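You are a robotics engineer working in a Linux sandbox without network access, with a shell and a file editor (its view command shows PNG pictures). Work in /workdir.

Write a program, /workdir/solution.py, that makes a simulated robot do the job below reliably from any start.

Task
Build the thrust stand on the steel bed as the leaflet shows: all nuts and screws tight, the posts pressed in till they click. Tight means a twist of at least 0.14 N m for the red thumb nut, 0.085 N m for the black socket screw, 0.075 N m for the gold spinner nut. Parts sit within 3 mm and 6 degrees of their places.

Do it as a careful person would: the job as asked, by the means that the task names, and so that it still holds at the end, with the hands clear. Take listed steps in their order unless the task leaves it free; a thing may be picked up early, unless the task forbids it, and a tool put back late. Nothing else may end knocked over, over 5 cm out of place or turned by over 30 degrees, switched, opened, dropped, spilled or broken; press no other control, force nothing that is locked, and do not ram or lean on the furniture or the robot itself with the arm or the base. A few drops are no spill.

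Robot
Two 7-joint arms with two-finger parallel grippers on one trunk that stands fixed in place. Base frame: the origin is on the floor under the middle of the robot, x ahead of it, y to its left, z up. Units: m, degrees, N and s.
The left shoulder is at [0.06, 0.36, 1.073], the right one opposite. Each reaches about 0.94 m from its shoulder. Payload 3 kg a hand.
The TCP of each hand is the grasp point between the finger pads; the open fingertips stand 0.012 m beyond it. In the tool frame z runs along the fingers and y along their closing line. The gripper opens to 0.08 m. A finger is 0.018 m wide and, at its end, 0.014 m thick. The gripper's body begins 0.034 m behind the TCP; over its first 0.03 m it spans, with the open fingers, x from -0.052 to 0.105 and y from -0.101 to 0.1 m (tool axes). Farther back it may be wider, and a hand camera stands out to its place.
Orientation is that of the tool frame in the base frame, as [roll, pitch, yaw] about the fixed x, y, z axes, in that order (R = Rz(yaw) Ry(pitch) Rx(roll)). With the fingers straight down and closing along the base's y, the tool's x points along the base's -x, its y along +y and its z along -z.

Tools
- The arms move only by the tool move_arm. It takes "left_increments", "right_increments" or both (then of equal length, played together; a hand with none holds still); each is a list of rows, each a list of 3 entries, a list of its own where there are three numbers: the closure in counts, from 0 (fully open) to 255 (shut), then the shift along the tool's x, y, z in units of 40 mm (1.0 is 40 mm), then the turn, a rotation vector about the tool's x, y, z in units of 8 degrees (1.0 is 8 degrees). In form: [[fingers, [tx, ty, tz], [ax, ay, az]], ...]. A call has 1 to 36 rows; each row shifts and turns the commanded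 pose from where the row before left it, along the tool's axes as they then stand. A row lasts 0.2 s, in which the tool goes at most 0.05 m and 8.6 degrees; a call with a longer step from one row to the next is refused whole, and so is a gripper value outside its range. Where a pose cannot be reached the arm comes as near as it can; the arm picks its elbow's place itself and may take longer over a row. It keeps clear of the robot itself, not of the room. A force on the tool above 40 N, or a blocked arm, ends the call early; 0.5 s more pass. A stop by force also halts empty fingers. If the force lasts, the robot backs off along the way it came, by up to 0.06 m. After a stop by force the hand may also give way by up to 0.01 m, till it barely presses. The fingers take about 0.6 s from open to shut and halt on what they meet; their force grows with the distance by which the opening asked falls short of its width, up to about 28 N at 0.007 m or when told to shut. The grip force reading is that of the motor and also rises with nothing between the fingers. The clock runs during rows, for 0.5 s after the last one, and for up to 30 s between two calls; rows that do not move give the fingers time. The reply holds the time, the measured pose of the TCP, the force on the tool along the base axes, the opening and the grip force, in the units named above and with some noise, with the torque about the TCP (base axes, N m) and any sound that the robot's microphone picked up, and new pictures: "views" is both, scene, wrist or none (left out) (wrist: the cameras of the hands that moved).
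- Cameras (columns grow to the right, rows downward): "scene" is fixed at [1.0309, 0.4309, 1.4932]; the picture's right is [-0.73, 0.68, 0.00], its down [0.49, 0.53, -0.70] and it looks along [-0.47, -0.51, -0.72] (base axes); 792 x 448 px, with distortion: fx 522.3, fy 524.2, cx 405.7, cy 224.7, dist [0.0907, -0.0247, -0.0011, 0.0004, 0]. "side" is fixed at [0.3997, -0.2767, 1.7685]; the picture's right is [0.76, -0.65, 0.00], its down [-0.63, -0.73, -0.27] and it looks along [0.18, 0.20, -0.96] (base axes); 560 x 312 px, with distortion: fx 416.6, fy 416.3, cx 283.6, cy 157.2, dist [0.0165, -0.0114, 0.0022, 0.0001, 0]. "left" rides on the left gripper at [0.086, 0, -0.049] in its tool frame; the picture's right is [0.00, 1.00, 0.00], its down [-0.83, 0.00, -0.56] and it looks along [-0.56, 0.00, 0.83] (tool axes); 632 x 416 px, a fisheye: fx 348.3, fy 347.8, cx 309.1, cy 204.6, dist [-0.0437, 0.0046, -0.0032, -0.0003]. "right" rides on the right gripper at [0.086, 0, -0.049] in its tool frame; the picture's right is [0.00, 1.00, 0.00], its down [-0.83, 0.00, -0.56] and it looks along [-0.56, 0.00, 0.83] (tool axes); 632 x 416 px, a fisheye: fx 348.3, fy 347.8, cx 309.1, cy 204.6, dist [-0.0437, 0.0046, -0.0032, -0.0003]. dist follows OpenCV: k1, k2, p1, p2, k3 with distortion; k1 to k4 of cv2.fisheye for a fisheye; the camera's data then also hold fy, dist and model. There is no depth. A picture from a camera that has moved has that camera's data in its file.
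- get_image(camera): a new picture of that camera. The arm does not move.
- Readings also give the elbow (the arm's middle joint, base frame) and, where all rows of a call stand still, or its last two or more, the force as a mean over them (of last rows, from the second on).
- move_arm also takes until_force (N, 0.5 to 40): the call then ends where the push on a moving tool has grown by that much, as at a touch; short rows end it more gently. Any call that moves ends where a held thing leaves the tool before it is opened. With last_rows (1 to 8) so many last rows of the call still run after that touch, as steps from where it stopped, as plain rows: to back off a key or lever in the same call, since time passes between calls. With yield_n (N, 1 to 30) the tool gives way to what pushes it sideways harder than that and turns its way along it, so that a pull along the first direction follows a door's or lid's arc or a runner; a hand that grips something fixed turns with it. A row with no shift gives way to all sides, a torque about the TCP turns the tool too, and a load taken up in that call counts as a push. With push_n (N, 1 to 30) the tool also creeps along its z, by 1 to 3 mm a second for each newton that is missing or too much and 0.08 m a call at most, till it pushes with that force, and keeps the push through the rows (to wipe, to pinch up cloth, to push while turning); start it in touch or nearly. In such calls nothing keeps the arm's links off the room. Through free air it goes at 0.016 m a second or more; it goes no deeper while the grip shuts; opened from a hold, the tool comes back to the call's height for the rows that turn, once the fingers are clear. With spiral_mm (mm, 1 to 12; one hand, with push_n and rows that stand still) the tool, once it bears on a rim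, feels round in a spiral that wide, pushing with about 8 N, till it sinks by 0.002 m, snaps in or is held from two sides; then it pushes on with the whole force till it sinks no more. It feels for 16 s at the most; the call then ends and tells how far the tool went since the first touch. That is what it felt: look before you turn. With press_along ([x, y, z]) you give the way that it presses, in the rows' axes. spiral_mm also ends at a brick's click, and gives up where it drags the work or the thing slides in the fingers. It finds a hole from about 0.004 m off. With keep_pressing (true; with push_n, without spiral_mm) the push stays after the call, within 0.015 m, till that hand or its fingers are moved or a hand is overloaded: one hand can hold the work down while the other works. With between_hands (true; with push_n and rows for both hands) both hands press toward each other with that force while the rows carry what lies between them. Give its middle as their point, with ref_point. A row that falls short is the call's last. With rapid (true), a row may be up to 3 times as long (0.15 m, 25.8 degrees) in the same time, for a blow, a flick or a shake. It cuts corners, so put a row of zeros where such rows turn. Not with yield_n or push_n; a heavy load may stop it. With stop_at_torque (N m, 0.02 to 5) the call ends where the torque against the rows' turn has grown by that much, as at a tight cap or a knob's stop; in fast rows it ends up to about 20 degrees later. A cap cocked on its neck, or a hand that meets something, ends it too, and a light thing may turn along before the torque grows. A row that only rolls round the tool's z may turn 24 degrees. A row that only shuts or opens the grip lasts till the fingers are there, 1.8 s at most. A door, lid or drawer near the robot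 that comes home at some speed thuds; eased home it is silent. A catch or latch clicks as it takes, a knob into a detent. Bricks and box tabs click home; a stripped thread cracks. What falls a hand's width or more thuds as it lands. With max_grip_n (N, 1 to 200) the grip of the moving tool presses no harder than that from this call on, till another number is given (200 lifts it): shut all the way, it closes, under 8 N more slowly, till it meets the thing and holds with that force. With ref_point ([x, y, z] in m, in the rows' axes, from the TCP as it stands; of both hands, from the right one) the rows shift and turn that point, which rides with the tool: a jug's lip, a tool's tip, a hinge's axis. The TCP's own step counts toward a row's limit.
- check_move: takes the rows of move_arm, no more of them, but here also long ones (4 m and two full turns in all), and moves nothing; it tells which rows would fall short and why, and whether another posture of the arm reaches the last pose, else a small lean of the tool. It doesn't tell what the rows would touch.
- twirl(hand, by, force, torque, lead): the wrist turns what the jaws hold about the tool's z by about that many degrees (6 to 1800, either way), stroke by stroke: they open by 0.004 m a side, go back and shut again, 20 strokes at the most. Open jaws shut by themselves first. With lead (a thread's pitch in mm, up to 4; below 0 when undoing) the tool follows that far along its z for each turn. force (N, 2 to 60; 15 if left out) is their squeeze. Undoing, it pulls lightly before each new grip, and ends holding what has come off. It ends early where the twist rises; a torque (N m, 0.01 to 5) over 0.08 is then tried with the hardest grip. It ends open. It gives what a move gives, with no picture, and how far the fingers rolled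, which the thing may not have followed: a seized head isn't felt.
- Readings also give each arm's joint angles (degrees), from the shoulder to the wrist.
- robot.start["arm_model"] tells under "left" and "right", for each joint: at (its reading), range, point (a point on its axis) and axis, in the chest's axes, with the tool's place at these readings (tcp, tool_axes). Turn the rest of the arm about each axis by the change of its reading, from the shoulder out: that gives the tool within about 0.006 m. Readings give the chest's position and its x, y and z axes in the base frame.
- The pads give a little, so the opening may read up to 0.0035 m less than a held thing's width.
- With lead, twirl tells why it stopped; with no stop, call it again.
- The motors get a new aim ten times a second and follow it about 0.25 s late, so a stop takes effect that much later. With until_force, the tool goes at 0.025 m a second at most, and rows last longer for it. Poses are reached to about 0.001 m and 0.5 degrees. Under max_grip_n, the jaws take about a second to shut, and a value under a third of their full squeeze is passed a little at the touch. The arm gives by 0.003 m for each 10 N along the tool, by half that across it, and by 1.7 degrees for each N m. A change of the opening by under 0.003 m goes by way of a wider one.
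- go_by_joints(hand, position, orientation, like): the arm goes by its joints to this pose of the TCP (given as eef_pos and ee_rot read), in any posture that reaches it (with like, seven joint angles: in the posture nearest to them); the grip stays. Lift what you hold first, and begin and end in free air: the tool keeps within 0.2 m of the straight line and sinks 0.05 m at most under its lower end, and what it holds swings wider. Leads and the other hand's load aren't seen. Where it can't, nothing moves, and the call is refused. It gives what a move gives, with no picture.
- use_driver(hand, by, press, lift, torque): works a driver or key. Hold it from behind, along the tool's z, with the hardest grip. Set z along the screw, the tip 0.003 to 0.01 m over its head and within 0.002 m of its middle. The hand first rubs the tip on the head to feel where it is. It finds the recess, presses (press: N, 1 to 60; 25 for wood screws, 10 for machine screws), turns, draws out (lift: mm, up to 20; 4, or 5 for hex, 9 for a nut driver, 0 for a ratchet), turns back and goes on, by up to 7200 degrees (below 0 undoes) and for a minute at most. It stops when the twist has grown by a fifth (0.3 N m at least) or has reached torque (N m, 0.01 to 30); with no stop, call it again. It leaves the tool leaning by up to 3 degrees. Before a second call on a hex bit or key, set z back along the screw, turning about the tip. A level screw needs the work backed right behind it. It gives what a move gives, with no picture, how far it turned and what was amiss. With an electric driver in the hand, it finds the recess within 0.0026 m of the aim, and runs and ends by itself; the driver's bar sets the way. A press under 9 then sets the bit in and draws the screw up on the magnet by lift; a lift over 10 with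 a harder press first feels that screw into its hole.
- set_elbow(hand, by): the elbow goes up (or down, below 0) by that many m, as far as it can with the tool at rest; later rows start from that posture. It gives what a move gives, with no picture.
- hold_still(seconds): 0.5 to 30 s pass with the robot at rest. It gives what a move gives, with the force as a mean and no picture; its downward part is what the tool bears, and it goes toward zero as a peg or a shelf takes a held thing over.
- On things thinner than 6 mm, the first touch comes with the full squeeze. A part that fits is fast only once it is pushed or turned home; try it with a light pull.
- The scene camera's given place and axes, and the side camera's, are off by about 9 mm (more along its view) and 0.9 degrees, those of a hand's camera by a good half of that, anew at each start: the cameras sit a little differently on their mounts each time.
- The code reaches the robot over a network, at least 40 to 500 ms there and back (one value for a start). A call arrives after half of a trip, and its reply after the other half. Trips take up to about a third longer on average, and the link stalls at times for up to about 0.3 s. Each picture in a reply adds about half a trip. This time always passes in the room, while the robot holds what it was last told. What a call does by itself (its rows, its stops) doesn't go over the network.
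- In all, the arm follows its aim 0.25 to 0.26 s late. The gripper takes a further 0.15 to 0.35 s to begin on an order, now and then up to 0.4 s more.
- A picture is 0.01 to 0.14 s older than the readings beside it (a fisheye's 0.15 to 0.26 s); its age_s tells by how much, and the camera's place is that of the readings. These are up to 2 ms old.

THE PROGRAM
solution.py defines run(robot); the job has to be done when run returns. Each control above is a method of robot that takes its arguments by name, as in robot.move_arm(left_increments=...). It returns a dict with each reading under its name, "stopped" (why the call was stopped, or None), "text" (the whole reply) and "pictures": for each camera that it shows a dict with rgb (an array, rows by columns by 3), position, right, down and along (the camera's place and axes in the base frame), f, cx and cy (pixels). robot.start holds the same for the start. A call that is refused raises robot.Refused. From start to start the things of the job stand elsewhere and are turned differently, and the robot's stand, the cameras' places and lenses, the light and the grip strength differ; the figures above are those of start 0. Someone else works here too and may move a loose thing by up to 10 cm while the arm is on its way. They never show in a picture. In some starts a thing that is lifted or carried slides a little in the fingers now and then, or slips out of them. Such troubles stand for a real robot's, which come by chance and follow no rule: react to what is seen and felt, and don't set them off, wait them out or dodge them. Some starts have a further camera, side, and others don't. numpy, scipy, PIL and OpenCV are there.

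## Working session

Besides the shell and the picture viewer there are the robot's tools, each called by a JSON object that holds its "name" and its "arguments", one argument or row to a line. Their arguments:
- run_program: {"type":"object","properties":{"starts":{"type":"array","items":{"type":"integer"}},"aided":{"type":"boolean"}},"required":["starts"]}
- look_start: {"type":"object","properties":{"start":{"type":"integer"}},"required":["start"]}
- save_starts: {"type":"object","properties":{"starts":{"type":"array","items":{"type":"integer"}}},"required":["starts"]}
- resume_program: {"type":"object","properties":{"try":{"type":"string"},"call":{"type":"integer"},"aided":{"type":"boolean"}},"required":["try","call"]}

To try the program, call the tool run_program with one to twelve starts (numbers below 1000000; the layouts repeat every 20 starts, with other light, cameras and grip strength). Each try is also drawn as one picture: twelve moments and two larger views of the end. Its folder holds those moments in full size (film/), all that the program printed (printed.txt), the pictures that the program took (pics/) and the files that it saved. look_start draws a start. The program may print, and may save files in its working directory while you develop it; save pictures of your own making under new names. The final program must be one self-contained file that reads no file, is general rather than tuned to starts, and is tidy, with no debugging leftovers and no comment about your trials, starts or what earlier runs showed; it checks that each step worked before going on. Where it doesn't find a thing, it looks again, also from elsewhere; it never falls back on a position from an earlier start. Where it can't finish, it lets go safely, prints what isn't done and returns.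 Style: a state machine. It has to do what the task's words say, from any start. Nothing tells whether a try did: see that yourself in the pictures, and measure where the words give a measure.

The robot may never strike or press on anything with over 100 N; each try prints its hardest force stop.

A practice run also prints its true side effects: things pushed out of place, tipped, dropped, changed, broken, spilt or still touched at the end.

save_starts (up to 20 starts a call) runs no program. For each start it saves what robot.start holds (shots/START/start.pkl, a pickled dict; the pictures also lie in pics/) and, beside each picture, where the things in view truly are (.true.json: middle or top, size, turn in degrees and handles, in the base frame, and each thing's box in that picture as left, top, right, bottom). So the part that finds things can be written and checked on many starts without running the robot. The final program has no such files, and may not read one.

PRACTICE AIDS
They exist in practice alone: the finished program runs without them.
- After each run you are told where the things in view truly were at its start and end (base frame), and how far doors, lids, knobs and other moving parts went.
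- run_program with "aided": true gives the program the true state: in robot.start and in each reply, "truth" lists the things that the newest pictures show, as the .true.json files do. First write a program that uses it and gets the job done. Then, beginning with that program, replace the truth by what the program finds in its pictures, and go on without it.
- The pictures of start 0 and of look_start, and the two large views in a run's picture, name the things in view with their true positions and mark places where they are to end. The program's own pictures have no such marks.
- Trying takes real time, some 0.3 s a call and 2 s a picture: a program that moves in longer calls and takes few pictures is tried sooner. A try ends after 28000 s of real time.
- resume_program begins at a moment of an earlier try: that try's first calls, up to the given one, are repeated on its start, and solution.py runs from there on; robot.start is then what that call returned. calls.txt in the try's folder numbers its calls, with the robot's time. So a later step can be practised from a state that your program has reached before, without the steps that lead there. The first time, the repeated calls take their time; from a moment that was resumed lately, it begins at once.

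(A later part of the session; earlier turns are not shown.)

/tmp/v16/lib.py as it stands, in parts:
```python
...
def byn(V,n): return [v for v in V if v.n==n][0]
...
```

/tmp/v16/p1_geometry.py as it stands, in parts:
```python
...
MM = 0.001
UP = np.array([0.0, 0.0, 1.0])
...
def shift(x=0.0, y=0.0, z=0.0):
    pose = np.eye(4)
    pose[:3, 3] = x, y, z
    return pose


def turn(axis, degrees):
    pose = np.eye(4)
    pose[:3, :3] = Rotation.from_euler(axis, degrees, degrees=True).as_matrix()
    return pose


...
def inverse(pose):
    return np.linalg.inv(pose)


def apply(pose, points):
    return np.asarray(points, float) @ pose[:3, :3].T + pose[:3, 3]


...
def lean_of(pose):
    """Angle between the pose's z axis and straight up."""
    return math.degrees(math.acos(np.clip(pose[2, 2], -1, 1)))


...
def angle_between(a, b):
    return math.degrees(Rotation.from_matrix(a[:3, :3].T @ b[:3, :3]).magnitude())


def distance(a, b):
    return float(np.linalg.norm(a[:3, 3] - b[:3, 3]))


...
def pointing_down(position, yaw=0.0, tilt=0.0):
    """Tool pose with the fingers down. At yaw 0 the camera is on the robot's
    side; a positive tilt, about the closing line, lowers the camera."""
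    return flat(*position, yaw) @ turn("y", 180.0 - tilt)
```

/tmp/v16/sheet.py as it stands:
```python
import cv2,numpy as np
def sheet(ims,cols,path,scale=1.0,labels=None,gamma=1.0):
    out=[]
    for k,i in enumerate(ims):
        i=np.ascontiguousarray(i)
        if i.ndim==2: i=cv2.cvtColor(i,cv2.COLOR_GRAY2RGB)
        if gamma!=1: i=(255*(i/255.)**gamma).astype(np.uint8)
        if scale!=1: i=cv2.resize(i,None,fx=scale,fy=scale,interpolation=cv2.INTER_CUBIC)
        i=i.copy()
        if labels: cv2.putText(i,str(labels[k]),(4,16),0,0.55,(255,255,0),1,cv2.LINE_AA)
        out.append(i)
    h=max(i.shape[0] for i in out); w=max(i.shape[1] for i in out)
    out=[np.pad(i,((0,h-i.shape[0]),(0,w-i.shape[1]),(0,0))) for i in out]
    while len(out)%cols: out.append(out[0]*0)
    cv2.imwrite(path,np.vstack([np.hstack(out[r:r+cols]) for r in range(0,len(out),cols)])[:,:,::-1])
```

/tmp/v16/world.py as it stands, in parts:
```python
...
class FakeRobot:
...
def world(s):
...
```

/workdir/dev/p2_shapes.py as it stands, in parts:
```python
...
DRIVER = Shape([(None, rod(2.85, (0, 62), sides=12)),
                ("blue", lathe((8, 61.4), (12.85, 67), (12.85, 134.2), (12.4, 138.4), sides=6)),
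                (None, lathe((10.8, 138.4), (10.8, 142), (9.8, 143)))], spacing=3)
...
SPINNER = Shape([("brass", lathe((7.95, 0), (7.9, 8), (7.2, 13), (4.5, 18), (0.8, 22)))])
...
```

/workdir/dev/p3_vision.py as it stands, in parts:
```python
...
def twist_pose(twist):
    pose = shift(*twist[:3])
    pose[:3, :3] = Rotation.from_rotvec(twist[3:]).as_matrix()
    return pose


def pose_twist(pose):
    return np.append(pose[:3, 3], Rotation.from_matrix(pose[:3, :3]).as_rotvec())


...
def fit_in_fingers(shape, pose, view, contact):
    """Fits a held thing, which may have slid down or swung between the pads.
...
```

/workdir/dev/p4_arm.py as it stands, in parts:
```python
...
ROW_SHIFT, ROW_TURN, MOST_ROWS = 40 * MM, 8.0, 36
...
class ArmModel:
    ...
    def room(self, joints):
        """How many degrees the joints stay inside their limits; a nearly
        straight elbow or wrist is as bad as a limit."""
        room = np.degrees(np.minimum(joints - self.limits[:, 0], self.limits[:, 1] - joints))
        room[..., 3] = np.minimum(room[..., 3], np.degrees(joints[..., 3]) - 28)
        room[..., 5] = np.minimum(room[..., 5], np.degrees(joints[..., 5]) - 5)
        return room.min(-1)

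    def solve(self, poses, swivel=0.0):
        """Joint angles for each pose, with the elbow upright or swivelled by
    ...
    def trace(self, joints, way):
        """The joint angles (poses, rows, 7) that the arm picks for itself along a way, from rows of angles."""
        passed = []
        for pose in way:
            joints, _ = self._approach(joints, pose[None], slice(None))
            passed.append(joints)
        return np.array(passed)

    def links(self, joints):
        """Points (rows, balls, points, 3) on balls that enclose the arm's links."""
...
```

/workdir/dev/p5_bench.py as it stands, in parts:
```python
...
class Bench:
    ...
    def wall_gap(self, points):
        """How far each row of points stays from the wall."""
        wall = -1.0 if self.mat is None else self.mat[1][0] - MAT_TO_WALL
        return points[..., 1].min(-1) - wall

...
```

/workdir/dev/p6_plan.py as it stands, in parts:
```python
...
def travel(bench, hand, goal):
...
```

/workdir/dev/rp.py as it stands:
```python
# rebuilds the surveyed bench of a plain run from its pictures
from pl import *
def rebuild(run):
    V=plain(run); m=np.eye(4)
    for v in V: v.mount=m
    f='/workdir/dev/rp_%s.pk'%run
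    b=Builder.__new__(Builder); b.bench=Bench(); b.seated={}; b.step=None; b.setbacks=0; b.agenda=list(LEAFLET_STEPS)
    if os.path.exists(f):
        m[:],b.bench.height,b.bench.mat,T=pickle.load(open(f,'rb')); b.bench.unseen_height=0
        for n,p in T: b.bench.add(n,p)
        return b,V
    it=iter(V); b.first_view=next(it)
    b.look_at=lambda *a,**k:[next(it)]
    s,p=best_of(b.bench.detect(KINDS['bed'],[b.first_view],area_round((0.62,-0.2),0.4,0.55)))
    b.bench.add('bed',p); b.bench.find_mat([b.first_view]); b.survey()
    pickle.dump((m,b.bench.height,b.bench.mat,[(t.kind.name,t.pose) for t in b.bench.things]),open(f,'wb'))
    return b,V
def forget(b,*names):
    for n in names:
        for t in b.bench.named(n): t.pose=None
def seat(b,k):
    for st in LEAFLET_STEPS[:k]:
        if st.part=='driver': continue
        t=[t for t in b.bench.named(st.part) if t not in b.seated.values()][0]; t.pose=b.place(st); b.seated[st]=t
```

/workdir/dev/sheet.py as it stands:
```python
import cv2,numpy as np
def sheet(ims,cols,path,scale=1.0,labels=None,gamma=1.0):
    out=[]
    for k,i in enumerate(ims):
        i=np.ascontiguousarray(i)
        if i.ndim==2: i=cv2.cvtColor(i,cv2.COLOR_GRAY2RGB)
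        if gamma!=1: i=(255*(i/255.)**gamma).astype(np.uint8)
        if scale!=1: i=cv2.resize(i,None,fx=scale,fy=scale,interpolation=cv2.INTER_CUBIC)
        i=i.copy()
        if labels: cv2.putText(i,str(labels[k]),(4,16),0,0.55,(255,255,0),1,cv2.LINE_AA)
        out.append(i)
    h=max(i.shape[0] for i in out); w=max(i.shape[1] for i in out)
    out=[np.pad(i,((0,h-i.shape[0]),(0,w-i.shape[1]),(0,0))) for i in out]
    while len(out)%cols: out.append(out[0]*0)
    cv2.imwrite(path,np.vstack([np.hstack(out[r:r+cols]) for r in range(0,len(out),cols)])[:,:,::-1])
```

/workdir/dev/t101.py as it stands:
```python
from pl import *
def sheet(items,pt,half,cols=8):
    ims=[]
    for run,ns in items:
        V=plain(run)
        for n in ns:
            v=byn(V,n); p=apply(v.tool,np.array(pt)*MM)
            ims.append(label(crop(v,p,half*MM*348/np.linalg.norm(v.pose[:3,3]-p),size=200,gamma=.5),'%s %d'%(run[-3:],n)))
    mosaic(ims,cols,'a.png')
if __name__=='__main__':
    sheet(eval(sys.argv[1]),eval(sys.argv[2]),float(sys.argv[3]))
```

View /workdir/v/a.png

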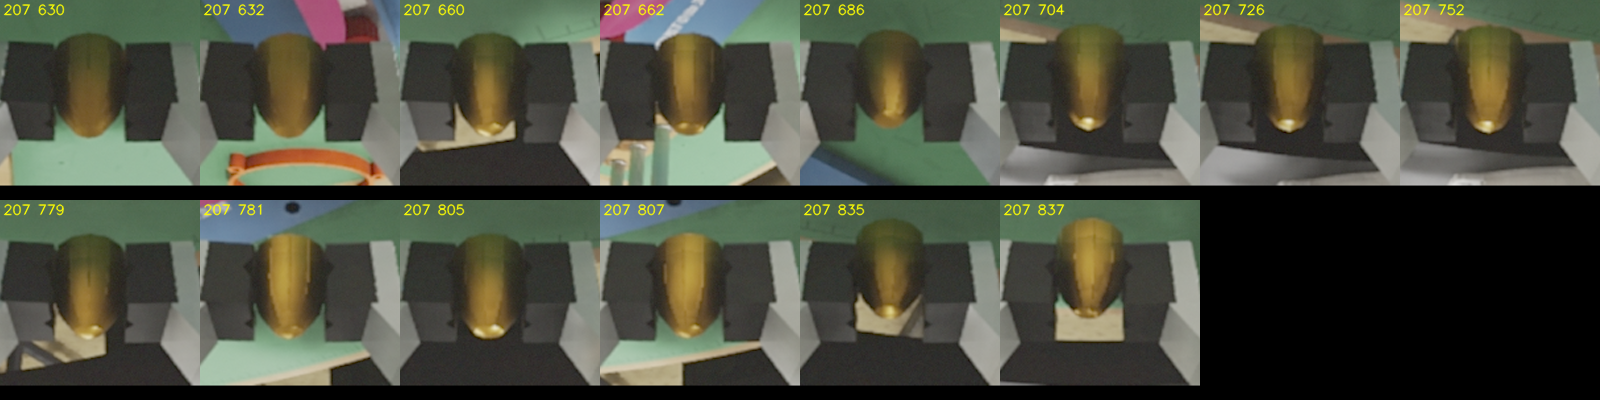

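```bash
cd /workdir/dev; diff old/v19/p3_vision.py p3_vision.py; diff old/v19/p7_job.py p7_job.py | head -220; diff old/v19/p4_arm.py p4_arm.py;  for s in 217 221 233 208; do python3 pl.py 023_start$s | tr ';' '\n' | sort -n | awk '$1>290 && $1<530' | awk -F'[(, ]+' '$5>895' | tr '\n' ';'; echo; echo; done
```

```text
130a131,133
> SURE_MERIT, FAIR_MERIT, LEAST_MERIT = 0.5, 0.42, 0.3
> 
> 
389c392,393
<     """Fits a held thing, which may have slid down or swung between the pads."""
---
>     """Fits a held thing, which may have slid down or swung between the pads.
>     A slide hardly shows from straight above, so such a view needs more to prove one."""
392a397,410
>     from_above = unit(view.pose[:3, 3] - frame[:3, 3])[2] > 0.9
> 
>     def fit(change, span, doubt, dock):
>         moved = search(shape, frame @ change @ inverse(frame) @ pose, [view], frame, span)
>         moved = refine(shape, moved, [view], frame, doubt)
>         return merit(shape, moved, [view]) - dock - 0.15 * from_above, moved
> 
>     def swung(angle):
>         return fit(turn("z", angle), spread(1.5, 0, 1.5, yaw=6), spread(1, 0.3, 1, 0.3, 1, 3), 0.05)
> 
>     def slid(depth):
>         return fit(shift(z=-depth * MM), spread(2.5, 0, 4, 0, min(12, 0.25 / shape.radius)),
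>                    spread(1, 0.3, 2, 0.3, 3, 0.5), 0.002 * depth)
> 
394,401c412,415
<     swung = search(shape, pose, [view], frame, spread(1.5, 0, 1.5, yaw=6))
<     swung = refine(shape, swung, [view], frame, spread(1, 0.3, 1, 0.3, 1, 3))
<     fits = [(merit(shape, steady, [view]) + 0.06, steady), (merit(shape, swung, [view]) - 0.05, swung)]
<     for slide in (0, 7, 14, 21):
<         slid = frame @ shift(z=-slide * MM) @ inverse(frame) @ pose
<         slid = search(shape, slid, [view], frame, spread(2.5, 0, 4, 0, min(12, 0.25 / shape.radius)))
<         slid = refine(shape, slid, [view], frame, spread(1, 0.3, 2, 0.3, 3, 0.5))
<         fits.append((merit(shape, slid, [view]) - 0.002 * slide, slid))
---
>     fits = [(merit(shape, steady, [view]) + 0.06, steady), swung(0)]
>     fits += [slid(depth) for depth in (0, 7, 14, 21) if depth * MM < 0.6 * shape.radius]
>     if shape is PROPELLER and best_of(fits)[0] < SURE_MERIT + 0.1:
>         fits += [swung(angle) for angle in (-36, -24, -12, 12, 24, 36)]
49c49,50
< SUPPORTS = {"bed": 10, "propeller stand": 13, "load cell": 44}  # heights on which a part may lie
---
> # Things on which a part may come to lie, and at which height over the bench.
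> SUPPORTS = {"bed": 10, "propeller stand": 13, "rack": 14, "driver stand": 14, "load cell": 44, "motor": 50}
83a85
>     STRAIGHTEN = enum.auto()
157c159,160
<             fits = bench.detect(KINDS[name], views, bench.area(), support, count=6 * len(missing)) if missing else []
---
>             area = bench.area(KINDS[name].shape)
>             fits = bench.detect(KINDS[name], views, area, support, count=6 * len(missing)) if missing else []
200c203,205
<             poses += [raised(self.place(self.step), height * MM) for height in np.arange(0, self.step.entry + 5, 5)]
---
>             yaws = range(0, 180, 10) if self.step is PROPELLER_STEP else [0]
>             poses += [raised(self.place(self.step), height * MM) @ turn("z", yaw)
>                       for height in np.arange(0, self.step.entry + 5, 5) for yaw in yaws]
218c223
<         supports = [(0.0, common_area(area, bench.area()))]
---
>         supports = [(0.0, common_area(area, bench.area(shape)))]
221c226
<                 if below.pose is not None and (name != "load cell" or below in self.seated.values()):
---
>                 if below.pose is not None and (name not in LOOSE_PARTS or below in self.seated.values()):
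231,233c236,238
<                 middle = best_of(fits)[1] @ shift(*shape.centre)
<                 fits += [bench.fit_propped(kind, middle @ turn(axis, 180) @ shift(*-shape.centre), views)
<                          for axis in "xyz"]
---
>                 best = best_of(fits)[1]
>                 fits += [bench.fit_propped(kind, best @ shift(*pivot) @ turn(axis, 180) @ shift(*-pivot), views)
>                          for pivot in kind.pivots for axis in "xyz"]
296c301
<         yield from likeliest(self.look_round(yaw=(0, 45, -45)[int(self.setbacks) % 3]), bench.area(), False)
---
>         yield from likeliest(self.look_round(yaw=(0, 45, -45)[int(self.setbacks) % 3]), bench.area(shape), False)
420a426,437
>     def reach_round(self, thing, tools, opening):
>         """Brings the open fingers round a thing that is to stay where it is,
>         in the best of some tool poses, and tells which that is."""
>         index = easiest(self.bench, self.hand, tools, opening, skip=thing)
>         if index is None:
>             raise Trouble(f"the fingers can't get round the {thing.kind.name}")
>         self.hand.ask_opening(opening)
>         travel(self.bench, self.hand, raised(tools[index], 50 * MM))
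>         if not self.come_down_to(tools[index]):
>             raise Trouble(f"the fingers met something on their way to the {thing.kind.name}")
>         return tools[index]
> 
427a445,446
>         if abs(grasp.contact[0]) > 3.5 * MM:
>             hand.home_in(tool, grasp.contact)
433c452,453
<         hand.load, hand.grasp, hand.hold = thing, grasp, shift(x, 0, z) @ grasp.hold
---
>         hand.load, hand.grasp = thing, grasp
>         hand.hold = hand.first_hold = shift(x, 0, z) @ grasp.hold
490c510
<         """Takes the load down its guide; height() tells how far it has yet to go."""
---
>         """Pushes the load, which has touched something, down its guide; height() tells how far it has yet to go."""
492d511
<         hand.lower(height() + 2 * MM, stride=2 * MM)
505a525,527
>         if step.part == "load cell" and self.setbacks < MOST_SETBACKS - 4:
>             if abs((inverse(self.place(step)) @ pose)[1, 3]) > 0.8 * MM:
>                 return State.STRAIGHTEN
750a773,778
>         has_slid = distance(hand.hold @ shift(*centre), hand.first_hold @ shift(*centre)) > 3 * MM
>         doubtful = has_slid and step is not RING_STEP
>         if not hand.lower(height() + (6 if doubtful else 2) * MM, stride=2 * MM) and doubtful:
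>             hand.rise(guided + 30 * MM)
>             hand.hold = hand.first_hold
>             return State.SET_IN
787a816,826
>     def straighten(self):
>         """Pinches the free end of the load cell into line, as the studs leave it some play."""
>         hand, opening = self.hand, 44 * MM
>         tools = [self.place(self.step) @ pointing_down((0, 0, 16 * MM), yaw) for yaw in (0, 180)]
>         self.setbacks += 3
>         hand.home_in(self.reach_round(self.thing, tools, opening))
>         hand.set_opening(21 * MM)
>         hand.set_opening(opening)
>         hand.rise(50 * MM)
>         return State.CHECK
> 
794,801c833
<         tools = [pointing_down(spot, yaw) for yaw in range(0, 360, 15)]
<         index = easiest(self.bench, hand, tools, opening, skip=nut)
<         if index is None:
<             raise Trouble(f"the fingers can't get round the {step.part}")
<         hand.ask_opening(opening)
<         travel(self.bench, hand, raised(tools[index], 50 * MM))
<         if not self.come_down_to(tools[index]):
<             raise Trouble(f"the fingers met something on their way to the {step.part}")
---
>         self.reach_round(nut, [pointing_down(spot, yaw) for yaw in range(0, 360, 15)], opening)
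880,883c912
<         hand.ask_opening(opening)
<         travel(self.bench, hand, raised(arc[0], 60 * MM))
<         if not self.come_down_to(arc[0]):
<             raise Trouble("the fingers met something on their way to the propeller")
---
>         self.reach_round(propeller, arc[:1], opening)
885c914,916
<         hand.follow(arc[1:])
---
>         for tool in arc[1:]:
>             if not hand.ease_to(tool, 5):
>                 break
110,111c110,112
<     hand holds a thing, its load, hold is that thing's pose in the tool frame.
<     clicks counts the catches heard to snap in, less those heard to pop out."""
---
>     hand holds a thing, its load, hold is that thing's pose in the tool frame, and
>     first_hold what that was as it was picked up. clicks counts the catches heard
>     to snap in, less those heard to pop out."""
118c119
<         self.load = self.hold = self.grasp = None
---
>         self.load = self.hold = self.first_hold = self.grasp = None
 349 (509.9,-476.3,931.1 y30.3 l0.3); 351 (508.1,-476.1,931.2 y-32.8 l0.5); 361 (507.2,-476.5,905.9 y-33.3 l1.0); 364 (590.0,-202.8,952.6 y-0.1 l0.5); 387 (587.8,-200.2,951.3 y120.4 l0.3); 406 (589.1,-247.7,952.0 y120.2 l0.2); 430 (507.1,-478.3,935.1 y-30.0 l0.6); 442 (508.3,-477.0,920.5 y-30.0 l0.4); 471 (508.2,-476.5,929.6 y29.6 l0.8); 481 (506.7,-477.8,905.8 y29.1 l0.9); 484 (499.3,-385.1,905.7 y30.0 l4.3); 496 (499.6,-385.1,917.5 y30.1 l4.4);

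 333 (558.3,-428.1,929.4 y29.9 l0.4); 339 (558.1,-429.0,904.6 y27.4 l0.3); 343 (636.8,-152.2,951.9 y59.6 l0.3); 367 (637.8,-199.3,950.9 y59.8 l0.2); 381 (637.0,-199.8,951.3 y60.0 l0.3); 395 (636.2,-199.7,950.9 y90.0 l0.5); 406 (636.6,-199.8,951.3 y90.3 l0.3); 434 (559.8,-427.0,934.2 y30.3 l0.5); 448 (559.6,-427.0,917.3 y29.8 l0.7);

 297 (509.4,-425.6,930.5 y30.1 l0.4); 299 (508.0,-427.2,930.5 y-32.4 l0.5); 306 (508.0,-427.2,905.1 y-31.4 l0.9); 309 (500.2,-336.3,903.8 y-30.1 l4.1); 322 (500.5,-334.5,921.2 y-30.2 l4.7); 364 (485.8,-332.6,926.6 y32.8 l8.0); 374 (486.2,-335.0,904.0 y31.4 l7.7); 377 (581.2,-158.7,954.3 y44.9 l0.5); 379 (508.8,-426.2,935.8 y30.2 l5.3); 392 (509.3,-427.4,920.4 y30.2 l5.3); 394 (507.7,-426.0,931.0 y-32.8 l0.6); 404 (507.1,-427.1,905.5 y-32.7 l0.7); 407 (588.3,-150.8,952.3 y0.3 l0.3); 426 (589.3,-150.6,952.8 y105.4 l0.6); 441 (588.6,-150.2,952.0 y135.0 l0.4); 466 (590.2,-196.2,952.3 y45.1 l0.3); 501 (509.6,-429.3,936.7 y-30.1 l0.3); 516 (508.2,-427.3,920.7 y-30.0 l0.0);

 350 (558.8,-528.4,931.1 y-89.5 l0.3); 360 (558.1,-526.6,906.0 y-88.7 l0.5); 363 (637.3,-251.2,952.3 y-60.4 l0.5); 384 (639.5,-250.7,952.8 y149.9 l0.2); 409 (637.2,-301.3,951.5 y74.8 l0.5); 436 (558.5,-528.6,935.8 y-89.6 l0.3); 450 (557.8,-527.3,918.9 y-89.9 l0.6);
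```

View /workdir/runs/023_start207/film/07_1344s.png

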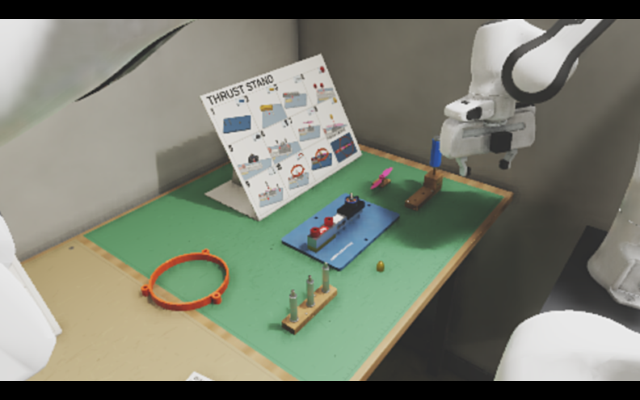

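```bash
cd /workdir/dev; sed -n 425,450p ../runs/023_start207/calls.txt | tr '\n' ';'; echo; cat > t102.py <<'EOF'
from rp import *
import lib
run=sys.argv[1]; b,V=rebuild(run)
pairs=eval(sys.argv[2])
real=lib.best_of
for ns in pairs:
    hold=shift(z=13.5*MM)@turn('y',180)
    for n in ns:
        v=byn(V,n); v.opening=15*MM
        log=[]
        def spy(f):
            log[:]=f; return real(f)
        fit_in_fingers.__globals__['best_of']=spy
        s,q=fit_in_fingers(SPINNER,v.tool@hold,v,np.array([0,0,4*MM]))
        fit_in_fingers.__globals__['best_of']=real
        print(run[-3:],n,' | '.join('%.2f x%.1f z%.1f l%.0f'%(m,*(apply(inverse(v.tool)@p,SPINNER.centre)[[0,2]]*1e3-(0,2.5)),180-lean_of(inverse(v.tool)@p)) for m,p in log))
        hold=inverse(v.tool)@q
EOF
(python3 t102.py 023_start207 "[(630,632),(660,662),(779,781),(805,807),(835,837)]" > a.txt 2>&1 &) ; python3 t102.py 023_start216 "[(494,496),(523,525),(550,552)]"; sleep 3; cat a.txt; python3 pl.py 023_start217 | tr ';' '\n' | sort -n | awk '$1>495 && $1<760' | tr '\n' ';'
```

```text
425 1276.3 s move_arm;426 1282.9 s move_arm;427 1283.7 s move_arm;428 1288.6 s move_arm;429 1289.4 s move_arm;430 1290.2 s move_arm;431 1316.5 s move_arm;432 1319.7 s move_arm;433 1320.5 s move_arm;434 1321.3 s move_arm;435 1325.0 s move_arm;436 1325.7 s move_arm;437 1331.2 s move_arm;438 1332.0 s move_arm;439 1344.0 s move_arm;440 1345.4 s move_arm;441 1347.1 s move_arm;442 1348.4 s move_arm;443 1350.3 s move_arm;444 1351.5 s move_arm;445 1352.7 s go_by_joints;446 1356.5 s move_arm;447 1357.3 s move_arm;448 1362.7 s move_arm;449 1363.4 s move_arm;450 1379.9 s move_arm;
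216 494 0.48 x-0.0 z-0.2 l0 | 0.36 x0.2 z-0.5 l0 | 0.47 x1.0 z-0.8 l6 | 0.36 x-2.9 z2.4 l5
216 496 0.52 x-0.1 z-0.2 l0 | 0.41 x-0.1 z-0.3 l0 | 0.48 x0.2 z-0.2 l6 | 0.30 x-3.4 z1.5 l6
216 523 0.29 x0.1 z0.3 l0 | 0.37 x1.0 z1.0 l0 | 0.43 x2.0 z0.6 l5 | 0.35 x-1.3 z2.8 l1
216 525 0.54 x2.0 z0.7 l5 | 0.42 x2.0 z0.7 l5 | 0.51 x3.2 z-0.5 l5 | 0.37 x-1.5 z4.4 l12
216 550 0.52 x0.2 z0.4 l0 | 0.42 x0.2 z0.6 l0 | 0.48 x0.9 z0.0 l0 | 0.42 x-2.1 z2.6 l5
216 552 0.54 x0.2 z0.5 l0 | 0.43 x0.3 z0.5 l0 | 0.48 x0.3 z0.5 l0 | 0.36 x-2.6 z3.7 l11
207 630 0.52 x0.2 z0.3 l0 | 0.41 x0.1 z0.4 l0 | 0.46 x0.1 z0.4 l0 | 0.38 x-2.1 z2.2 l1
207 632 0.52 x0.2 z0.3 l0 | 0.41 x0.3 z0.2 l0 | 0.44 x-0.5 z0.8 l0 | 0.26 x-3.1 z1.9 l6
207 660 0.51 x0.1 z0.3 l0 | 0.42 x0.7 z-0.1 l0 | 0.52 x-0.1 z0.5 l6 | 0.39 x-2.1 z2.8 l6
207 662 0.42 x-0.1 z0.5 l6 | 0.25 x-0.0 z1.4 l6 | 0.45 x-0.6 z1.3 l6 | 0.42 x-3.2 z3.2 l0
207 779 0.53 x0.1 z0.0 l0 | 0.36 x-0.0 z0.8 l0 | 0.56 x0.4 z0.1 l5 | 0.42 x-2.8 z2.7 l5
207 781 0.61 x0.4 z0.2 l5 | 0.50 x0.5 z0.1 l5 | 0.55 x0.5 z0.2 l5 | 0.36 x-2.4 z2.6 l5
207 805 0.50 x0.1 z0.3 l0 | 0.42 x-0.1 z0.4 l0 | 0.50 x1.1 z-0.3 l6 | 0.34 x-2.8 z2.9 l5
207 807 0.55 x0.1 z0.2 l0 | 0.44 x0.2 z0.2 l0 | 0.55 x1.1 z-0.2 l7 | 0.35 x-3.1 z3.2 l1
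207 835 0.22 x-0.0 z0.1 l0 | 0.31 x1.0 z1.4 l0 | 0.57 x1.2 z4.0 l5 | 0.53 x0.5 z4.4 l5
207 837 0.62 x1.2 z4.0 l5 | 0.51 x0.9 z4.2 l5 | 0.57 x0.9 z4.5 l7 | 0.46 x-1.7 z7.0 l7
 496 (499.6,-385.1,917.5 y30.1 l4.4); 510 (499.9,-544.4,802.4 y-89.9 l5.1); 520 (739.8,-452.7,814.4 y-69.8 l9.8); 524 (709.8,-461.2,883.2 y50.2 l0.5); 526 (745.9,-436.1,848.9 y170.0 l0.2); 530 (731.8,-433.7,822.3 y157.4 l0.2); 540 (731.7,-434.0,798.0 y157.5 l0.1); 542 (588.3,-226.2,872.6 y-180.0 l0.2); 554 (588.3,-226.5,894.0 y-120.9 l0.5); 562 (588.8,-225.4,884.5 y34.6 l0.5); 564 (487.1,-386.0,928.2 y29.9 l7.4); 572 (484.8,-387.1,903.9 y27.8 l7.9); 574 (508.6,-476.8,935.1 y29.9 l5.0); 580 (508.0,-476.3,935.7 y30.4 l4.4); 590 (508.8,-477.4,935.3 y30.2 l4.7); 600 (508.0,-476.4,935.1 y52.6 l4.9); 607 (507.9,-477.8,935.5 y0.1 l4.4); 617 (509.5,-477.8,935.1 y-44.9 l4.4); 627 (508.0,-478.1,935.6 y-67.1 l4.5); 629 (508.0,-478.1,935.5 y-67.1 l4.5); 639 (508.2,-477.2,936.0 y-90.2 l4.9); 647 (508.8,-477.5,936.7 y-111.9 l4.9); 657 (508.0,-477.3,936.4 y119.7 l4.7); 659 (510.4,-476.2,960.6 y30.1 l2.0); 661 (512.5,-475.7,959.3 y30.1 l3.1); 673 (513.3,-474.6,942.2 y29.7 l1.6); 675 (490.6,-5.8,867.5 y83.1 l0.3); 685 (490.4,-4.3,842.0 y75.0 l0.4); 688 (586.4,-304.7,835.9 y82.5 l1.6); 703 (583.8,-304.8,843.6 y82.6 l1.9); 706 (490.8,41.0,868.0 y120.1 l0.4); 714 (489.5,39.4,841.3 y112.6 l0.4); 719 (646.8,-217.4,944.0 y74.9 l9.8); 721 (593.1,-167.6,935.2 y-15.2 l0.2); 724 (768.2,-190.3,857.9 y-44.8 l9.8); 726 (757.7,-232.9,890.9 y75.1 l0.2); 728 (770.9,-190.2,860.3 y-164.9 l9.8); 742 (761.9,-190.8,800.5 y-4.3 l6.1); 753 (413.2,-90.7,858.7 y-79.7 l9.6); 755 (373.5,-110.2,891.7 y25.2 l0.2); 757 (431.2,-105.2,859.3 y145.3 l0.2); 759 (397.2,-77.4,827.4 y150.9 l44.7);
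```

```bash
cd /workdir/dev; python3 t101.py "[('023_start217',[481,484,572,574,580,607,657,659,661]),('023_start207',[370,373,391,407,516,519,540])]" "(0,0,45)" 75 & cat > t103.py <<'EOF'
from rp import *
import world
b,V=rebuild('023_start207'); W=b.bench; seat(b,7)
R=world.FakeRobot(7)
class Sim(Hand):
    def follow(s,poses,stride=ROW_SHIFT):
        for pose in poses:
            n=max(1,math.ceil(distance(s.aim,pose)/0.01),math.ceil(angle_between(s.aim,pose)/3)); tw=pose_twist(inverse(s.aim)@pose); a=s.aim
            J=s.arm.trace(s.joints[None],[a@twist_pose(tw*k/n) for k in range(1,n+1)])[:,0]
            s.joints=J[-1]; s.aim=s.pose=pose
            s.log.append((W.wall_gap(s.arm.links(J)).min(0),s.arm.room(J).min()))
    def take_posture(s,pose,joints): s.joints=joints; s.aim=s.pose=pose; print('   posture',np.degrees(joints).round())
h=Sim(R,'right'); h.log=[]
ns=[n for n in (v.n for v in sorted(V,key=lambda v:v.n)) if 420<=n<=497]
h.aim=h.pose=byn(V,ns[0]).tool; h.joints=h.arm.solve([h.aim])[0][0]; h.opening=0.08
for n in ns[1:]:
    h.log=[]; W.unseen_height=0.023 if n>424 else 0
    travel(W,h,byn(V,n).tool)
    print(n,'joints',np.degrees(h.joints).round(),'wall',(np.min([g for g,_ in h.log],0)*1e3).round(),'room %.0f'%min(r for _,r in h.log))
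print(W.mat, np.degrees(h.arm.limits).round().tolist())
EOF
python3 t103.py; wait
```

```text
422 joints [ 13.  13.  10. 122.  10.  47.  76.] wall [122. 122. 176.  67.  90.  90.  86. 149.] room 28
424 joints [ 26.  15.   7. 124. -17.  44. 106.] wall [139. 131. 230. 129. 201. 264. 322. 382.] room 13
426 joints [  8.  17.   7. 133.  16.  27.  96.] wall [135. 129. 218. 112. 169. 210. 247. 309.] room 13
429 joints [ -1.   6.  18. 136.  -2.  39.  -6.] wall [122. 122. 208. 102. 164. 210. 247. 309.] room 22
431 joints [ -12.   17.   29.  128.  -13.   38. -119.] wall [103. 113. 189.  84. 151. 206. 257. 313.] room 33
433 joints [ 24.  22.  -4. 127.  22.  29.  97.] wall [103. 113. 189.  84. 151. 206. 257. 313.] room 22
435 joints [ 15.  11.   8. 129.  -3.  40.  -0.] wall [138. 130. 229. 128. 197. 255. 300. 362.] room 22
437 joints [  -1.   22.   23.  121.  -13.   40. -115.] wall [121. 122. 212. 110. 184. 248. 308. 361.] room 34
442 joints [ 22.  17.  -7. 145.  37.  18.  75.] wall [121. 122. 212. 110. 177. 207. 232. 291.] room 13
444 joints [ 17.   1.  -3. 152.   1.  27. -11.] wall [125. 124. 208. 101. 154. 190. 222. 283.] room 14
446 joints [   7.   12.    7.  144.   -2.   25. -130.] wall [125. 124. 208. 101. 154. 190. 222. 283.] room 20
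448 joints [  8.   5.  -9. 128.   0.  72.  -1.] wall [126. 125. 189.  79. 113. 125. 134. 197.] room 20
450 joints [ 20.  11.   2. 120.   9.  73.  18.] wall [126. 125. 189.  79. 113. 125. 134. 197.] room 46
455 joints [ 36.  23.  11. 104.   7.  64.  42.] wall [144. 133. 235. 134. 206. 268. 326. 385.] room 54
457 joints [33. 48.  6. 62.  1. 78. 37.] wall [196. 159. 299. 223. 322. 430. 534. 578.] room 34
459 joints [ 18.  25.   2. 102.   3.  63.  19.] wall [163. 143. 250. 146. 216. 274. 328. 387.] room 34
462 joints [  4.  19.  -5. 111.   2.  61.  -2.] wall [131. 127. 193.  83. 116. 128. 136. 199.] room 56
464 joints [ 26.  19.  -6. 130.  23.  28.  95.] wall [131. 127. 193.  83. 116. 128. 136. 199.] room 23
466 joints [ 18.   8.   4. 133.  -0.  39.  -3.] wall [136. 130. 227. 125. 191. 247. 292. 354.] room 23
468 joints [   4.   18.   16.  125.   -8.   38. -118.] wall [131. 127. 220. 117. 187. 246. 299. 356.] room 33
472 joints [ 35.  29. -16. 123.  35.  29.  85.] wall [131. 127. 220. 117. 187. 246. 299. 356.] room 24
474 joints [24. 43. -3. 80.  0. 87. -4.] wall [200. 161. 282. 179. 232. 268. 300. 361.] room 25
477 joints [   2.   27.   18.  118.  -13.   37. -116.] wall [128. 125. 217. 113. 183. 242. 296. 351.] room 32
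481 joints [  8.  -0.  -2. 169.  27.  18.  30.] wall [122. 122. 194.  85. 125. 146. 163. 222.] room 4
483 joints [ 10. -12.   1. 162.  -6.  49.  -9.] wall [111. 117. 190.  82. 126. 146. 163. 222.] room 4
485 joints [  23.   -8.  -22.  168.    7.   27. -150.] wall [106. 114. 172.  62. 105. 128. 147. 209.] room 6
   posture [   2.  -22.   -0.  167.    9.   44. -150.]
495 joints [   6.   35.    3.   91.   13.   69. -143.] wall [ 84. 103. 144.  35.  82. 111. 135. 198.] room 6
497 joints [   2.    4.   11.  149.   79.   20. -117.] wall [124. 123. 205.  98. 150. 186. 218. 237.] room 15
((np.float64(0.3521913522086096), np.float64(0.92819135220861)), (np.float64(-0.5028739741340934), np.float64(0.21312602586590723))) [[-164.0, 164.0], [-99.0, 99.0], [-164.0, 164.0], [6.0, 174.0], [-164.0, 164.0], [-33.0, 179.0], [-209.0, 119.0]]
```

View /workdir/v/a.png

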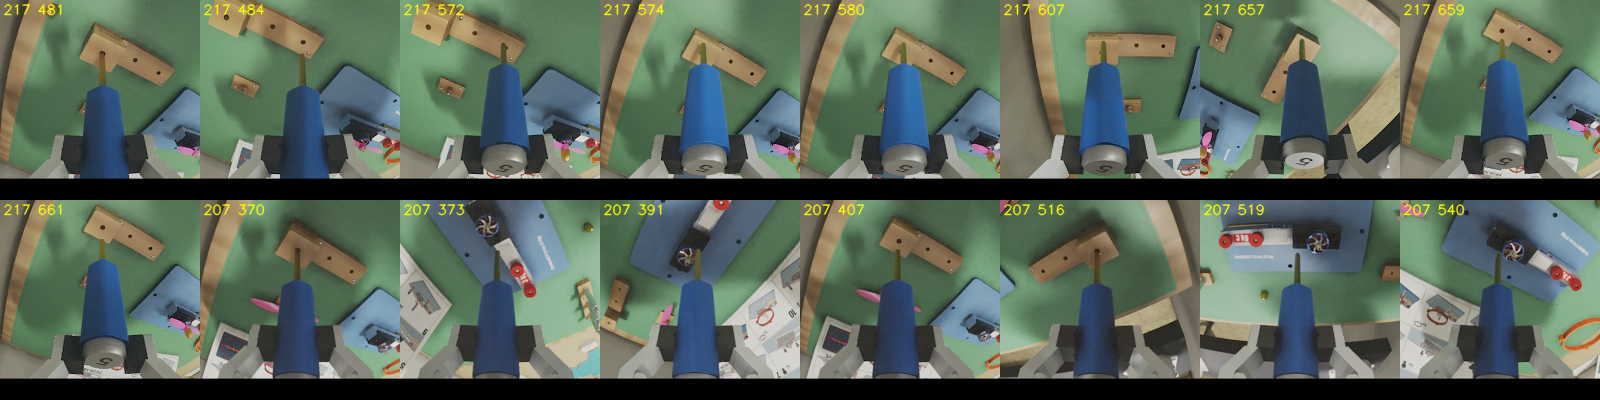

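```bash
cd /workdir; cat > solution.py <<'EOF'
def run(robot):
    print(robot.start["text"])
EOF
cd dev; cat > t104.py <<'EOF'
from rp import *
import lib
b,V=rebuild('023_start217')
real=lib.best_of
G=fit_in_fingers.__globals__
v=byn(V,574); 
hold0=inverse(v.tool)@pointing_down((0,0,0))  # unused
for lean in (0,):
  for n in (572,574,580,590,600,607,617,639,657,659,661):
    v=byn(V,n); v.opening=22*MM
    # hold as planned: driver upright over the stand when the tool is as in 574
    v4=byn(V,574); up=v4.tool.copy(); up[:3,:3]=turn('z',-90)[:3,:3]; up[:3,3]=apply(v4.tool,(0,0,4*MM))-113*MM*UP
    hold=inverse(v4.tool)@up
    log=[]
    def spy(f):
        log[:]=f; return real(f)
    G['best_of']=spy
    s,q=fit_in_fingers(DRIVER,v.tool@hold,v,np.array([0,0,4*MM]))
    G['best_of']=real
    print(n,' | '.join('%.2f (%.0f %.0f %.0f)'%(m,*((inverse(v.tool)@p)[:3,3]-hold[:3,3])*1e3) for m,p in log),flush=True)
print(hold.round(3))
EOF
(python3 t104.py > b.txt 2>&1 &); sleep 1
```

```text
(no output)
```

{"name": "resume_program", "arguments": {
  "try": "023_start207",
  "call": 444,
  "aided": false
}}

```text
start 207: the program ran to its end; ended at 1351 s after 0 calls; force stops 0; side effects: none; picture: runs/024_start207/film.png
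truly, at the start (base frame, m): brass spacer block middle [0.377, -0.198, 0.746], turned 76.0 degrees; load cell middle [0.707, -0.054, 0.753], turned -86.0 degrees; mounted motor middle [0.436, -0.314, 0.764], turned -17.0 degrees; pink propeller middle [0.628, -0.377, 0.757], turned -78.0 degrees; guard ring middle [0.713, 0.175, 0.748], turned 178.0 degrees; red thumb nut middle [0.449, -0.195, 0.747], turned 137.0 degrees; red thumb nut middle [0.384, -0.03, 0.747], turned 90.0 degrees; black socket screw middle [0.444, -0.255, 0.749], turned 91.0 degrees; black socket screw middle [0.399, -0.364, 0.749], turned 112.0 degrees; guard post middle [0.49, 0.135, 0.784], turned -90.0 degrees; guard post middle [0.49, 0.09, 0.784], turned -90.0 degrees; guard post middle [0.49, 0.045, 0.784], turned -90.0 degrees; gold spinner nut middle [0.448, -0.081, 0.751], turned -83.0 degrees; blue hex driver middle [0.508, -0.427, 0.815], turned -90.0 degrees; boxed receiver middle [0.513, 0.32, 0.748], turned -170.0 degrees; steel bed middle [0.588, -0.144, 0.768], turned -90.0 degrees
truly, at the end (base frame, m): brass spacer block middle [0.587, -0.07, 0.756], turned 90.0 degrees; load cell middle [0.587, -0.121, 0.775], turned -90.0 degrees; mounted motor middle [0.587, -0.175, 0.8], turned 90.0 degrees; pink propeller middle [0.628, -0.377, 0.757], turned -78.0 degrees; guard ring middle [0.713, 0.175, 0.748], turned 178.0 degrees; red thumb nut middle [0.587, -0.093, 0.791], turned 121.0 degrees; red thumb nut middle [0.587, -0.046, 0.791], turned 58.0 degrees; black socket screw middle [0.587, -0.198, 0.792], turned 144.0 degrees; black socket screw middle [0.587, -0.15, 0.791], turned 170.0 degrees; guard post middle [0.49, 0.135, 0.784], turned -90.0 degrees; guard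 post middle [0.49, 0.09, 0.784], turned -90.0 degrees; guard post middle [0.49, 0.045, 0.784], turned -90.0 degrees; gold spinner nut middle [0.448, -0.081, 0.751], turned -83.0 degrees; blue hex driver middle [0.509, -0.426, 0.816], turned -90.0 degrees; steel bed middle [0.587, -0.144, 0.768], turned -90.0 degrees; teal mailer front wall middle [0.408, 0.59, 0.741], turned to 0.0 degrees (shut 90.0, open 0.0)
truly, parts that move: teal mailer right inner wall turns from 90 (shut) to 0 (open) degrees: -0 at the start, -0 to -0 on the way, -0 at the end; teal mailer front wall turns from 90 (shut) to 0 (open) degrees: 0 at the start, 0 to 0 on the way, 0 at the end
clock: 1351.5
left_eef_pos: [0.2998, 0.6189, 1.1493]
left_ee_rot: [-180.0, 0.0, -180.0]
left_contact_force: [0.2, 0.1, -0.4]
left_moment: [-0.01, 0.0, -0.02]
left_gripper_width: 0.08
left_finger_force: 0.0
left_joint angles: [-16.1, -42.0, -24.5, 141.7, -16.4, 78.1, -31.3]
left_elbow: [-0.0968, 0.349, 1.3583]
right_eef_pos: [0.3572, -0.3351, 1.0091]
right_ee_rot: [179.8, 9.4, -34.7]
right_contact_force: [0.0, 0.3, -0.6]
right_moment: [0.02, 0.02, 0.01]
right_gripper_width: 0.0801
right_finger_force: 0.1
right_joint angles: [18.3, -38.7, -16.8, 161.6, -5.1, 63.4, -137.0]
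right_elbow: [-0.0615, -0.4255, 1.3684]
right joints allow a turn about the tool's z of: [320.0, -120.0]
chest position: [0.0004, -0.0001, 1.073]
chest axes: [[1.0, 0.0, -0.0002], [0.0, 1.0, 0.0], [0.0002, 0.0, 1.0]]
hardest press of base, trunk or arm so far: 31 N
stops so far: 4
```

```bash
cd /workdir/dev; cp old/v20/solution_plain.py ../solution.py; cat b.txt
```

```text
572 0.16 (-0 -0 -0) | 0.07 (1 -2 -0) | 0.15 (8 -0 4) | 0.18 (8 -0 10) | 0.23 (9 0 18) | 0.31 (7 -0 19)
574 0.15 (-0 -0 -0) | 0.06 (-1 0 -0) | 0.16 (10 -0 3) | 0.16 (10 -0 9) | 0.10 (7 -0 16) | 0.17 (7 -0 20)
580 0.13 (-0 0 -0) | 0.04 (-0 0 -0) | 0.09 (5 0 3) | 0.05 (5 0 9) | 0.15 (8 -0 16) | 0.16 (6 0 21)
590 0.16 (-1 -0 -0) | 0.07 (-0 -0 -0) | 0.10 (-1 -0 -0) | 0.11 (8 -0 10) | 0.06 (5 0 16) | 0.12 (-1 0 20)
600 0.15 (-0 -0 -0) | 0.06 (-1 0 -0) | 0.12 (-1 -0 1) | 0.14 (10 -0 10) | 0.15 (7 -0 15) | 0.17 (5 -0 20)
607 0.13 (-0 -0 -0) | 0.08 (1 -0 -1) | 0.13 (12 -0 4) | 0.09 (9 -0 11) | 0.13 (7 -0 16) | 0.15 (5 0 20)
617 0.12 (0 -0 0) | 0.11 (2 -0 0) | 0.10 (8 0 4) | 0.11 (8 0 10) | 0.16 (9 -1 16) | 0.19 (9 1 20)
639 0.10 (0 -0 0) | 0.07 (2 -0 0) | 0.11 (10 0 2) | 0.12 (10 0 10) | 0.12 (10 0 17) | 0.23 (13 0 20)
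657 0.13 (-0 -0 0) | 0.03 (3 0 1) | 0.12 (10 0 4) | 0.17 (14 0 10) | 0.23 (16 0 18) | 0.37 (18 0 24)
659 0.13 (-0 0 -0) | 0.06 (3 2 1) | 0.14 (12 0 4) | 0.20 (15 0 11) | 0.35 (19 0 17) | 0.44 (18 0 23)
661 0.15 (-0 0 -0) | 0.06 (3 2 1) | 0.15 (12 0 4) | 0.19 (13 0 11) | 0.42 (20 0 18) | 0.57 (20 0 23)
[[ 0.5  -0.86  0.09 -0.01]
 [-0.87 -0.5   0.   -0.  ]
 [ 0.04 -0.07 -1.    0.12]
 [ 0.    0.    0.    1.  ]]
```

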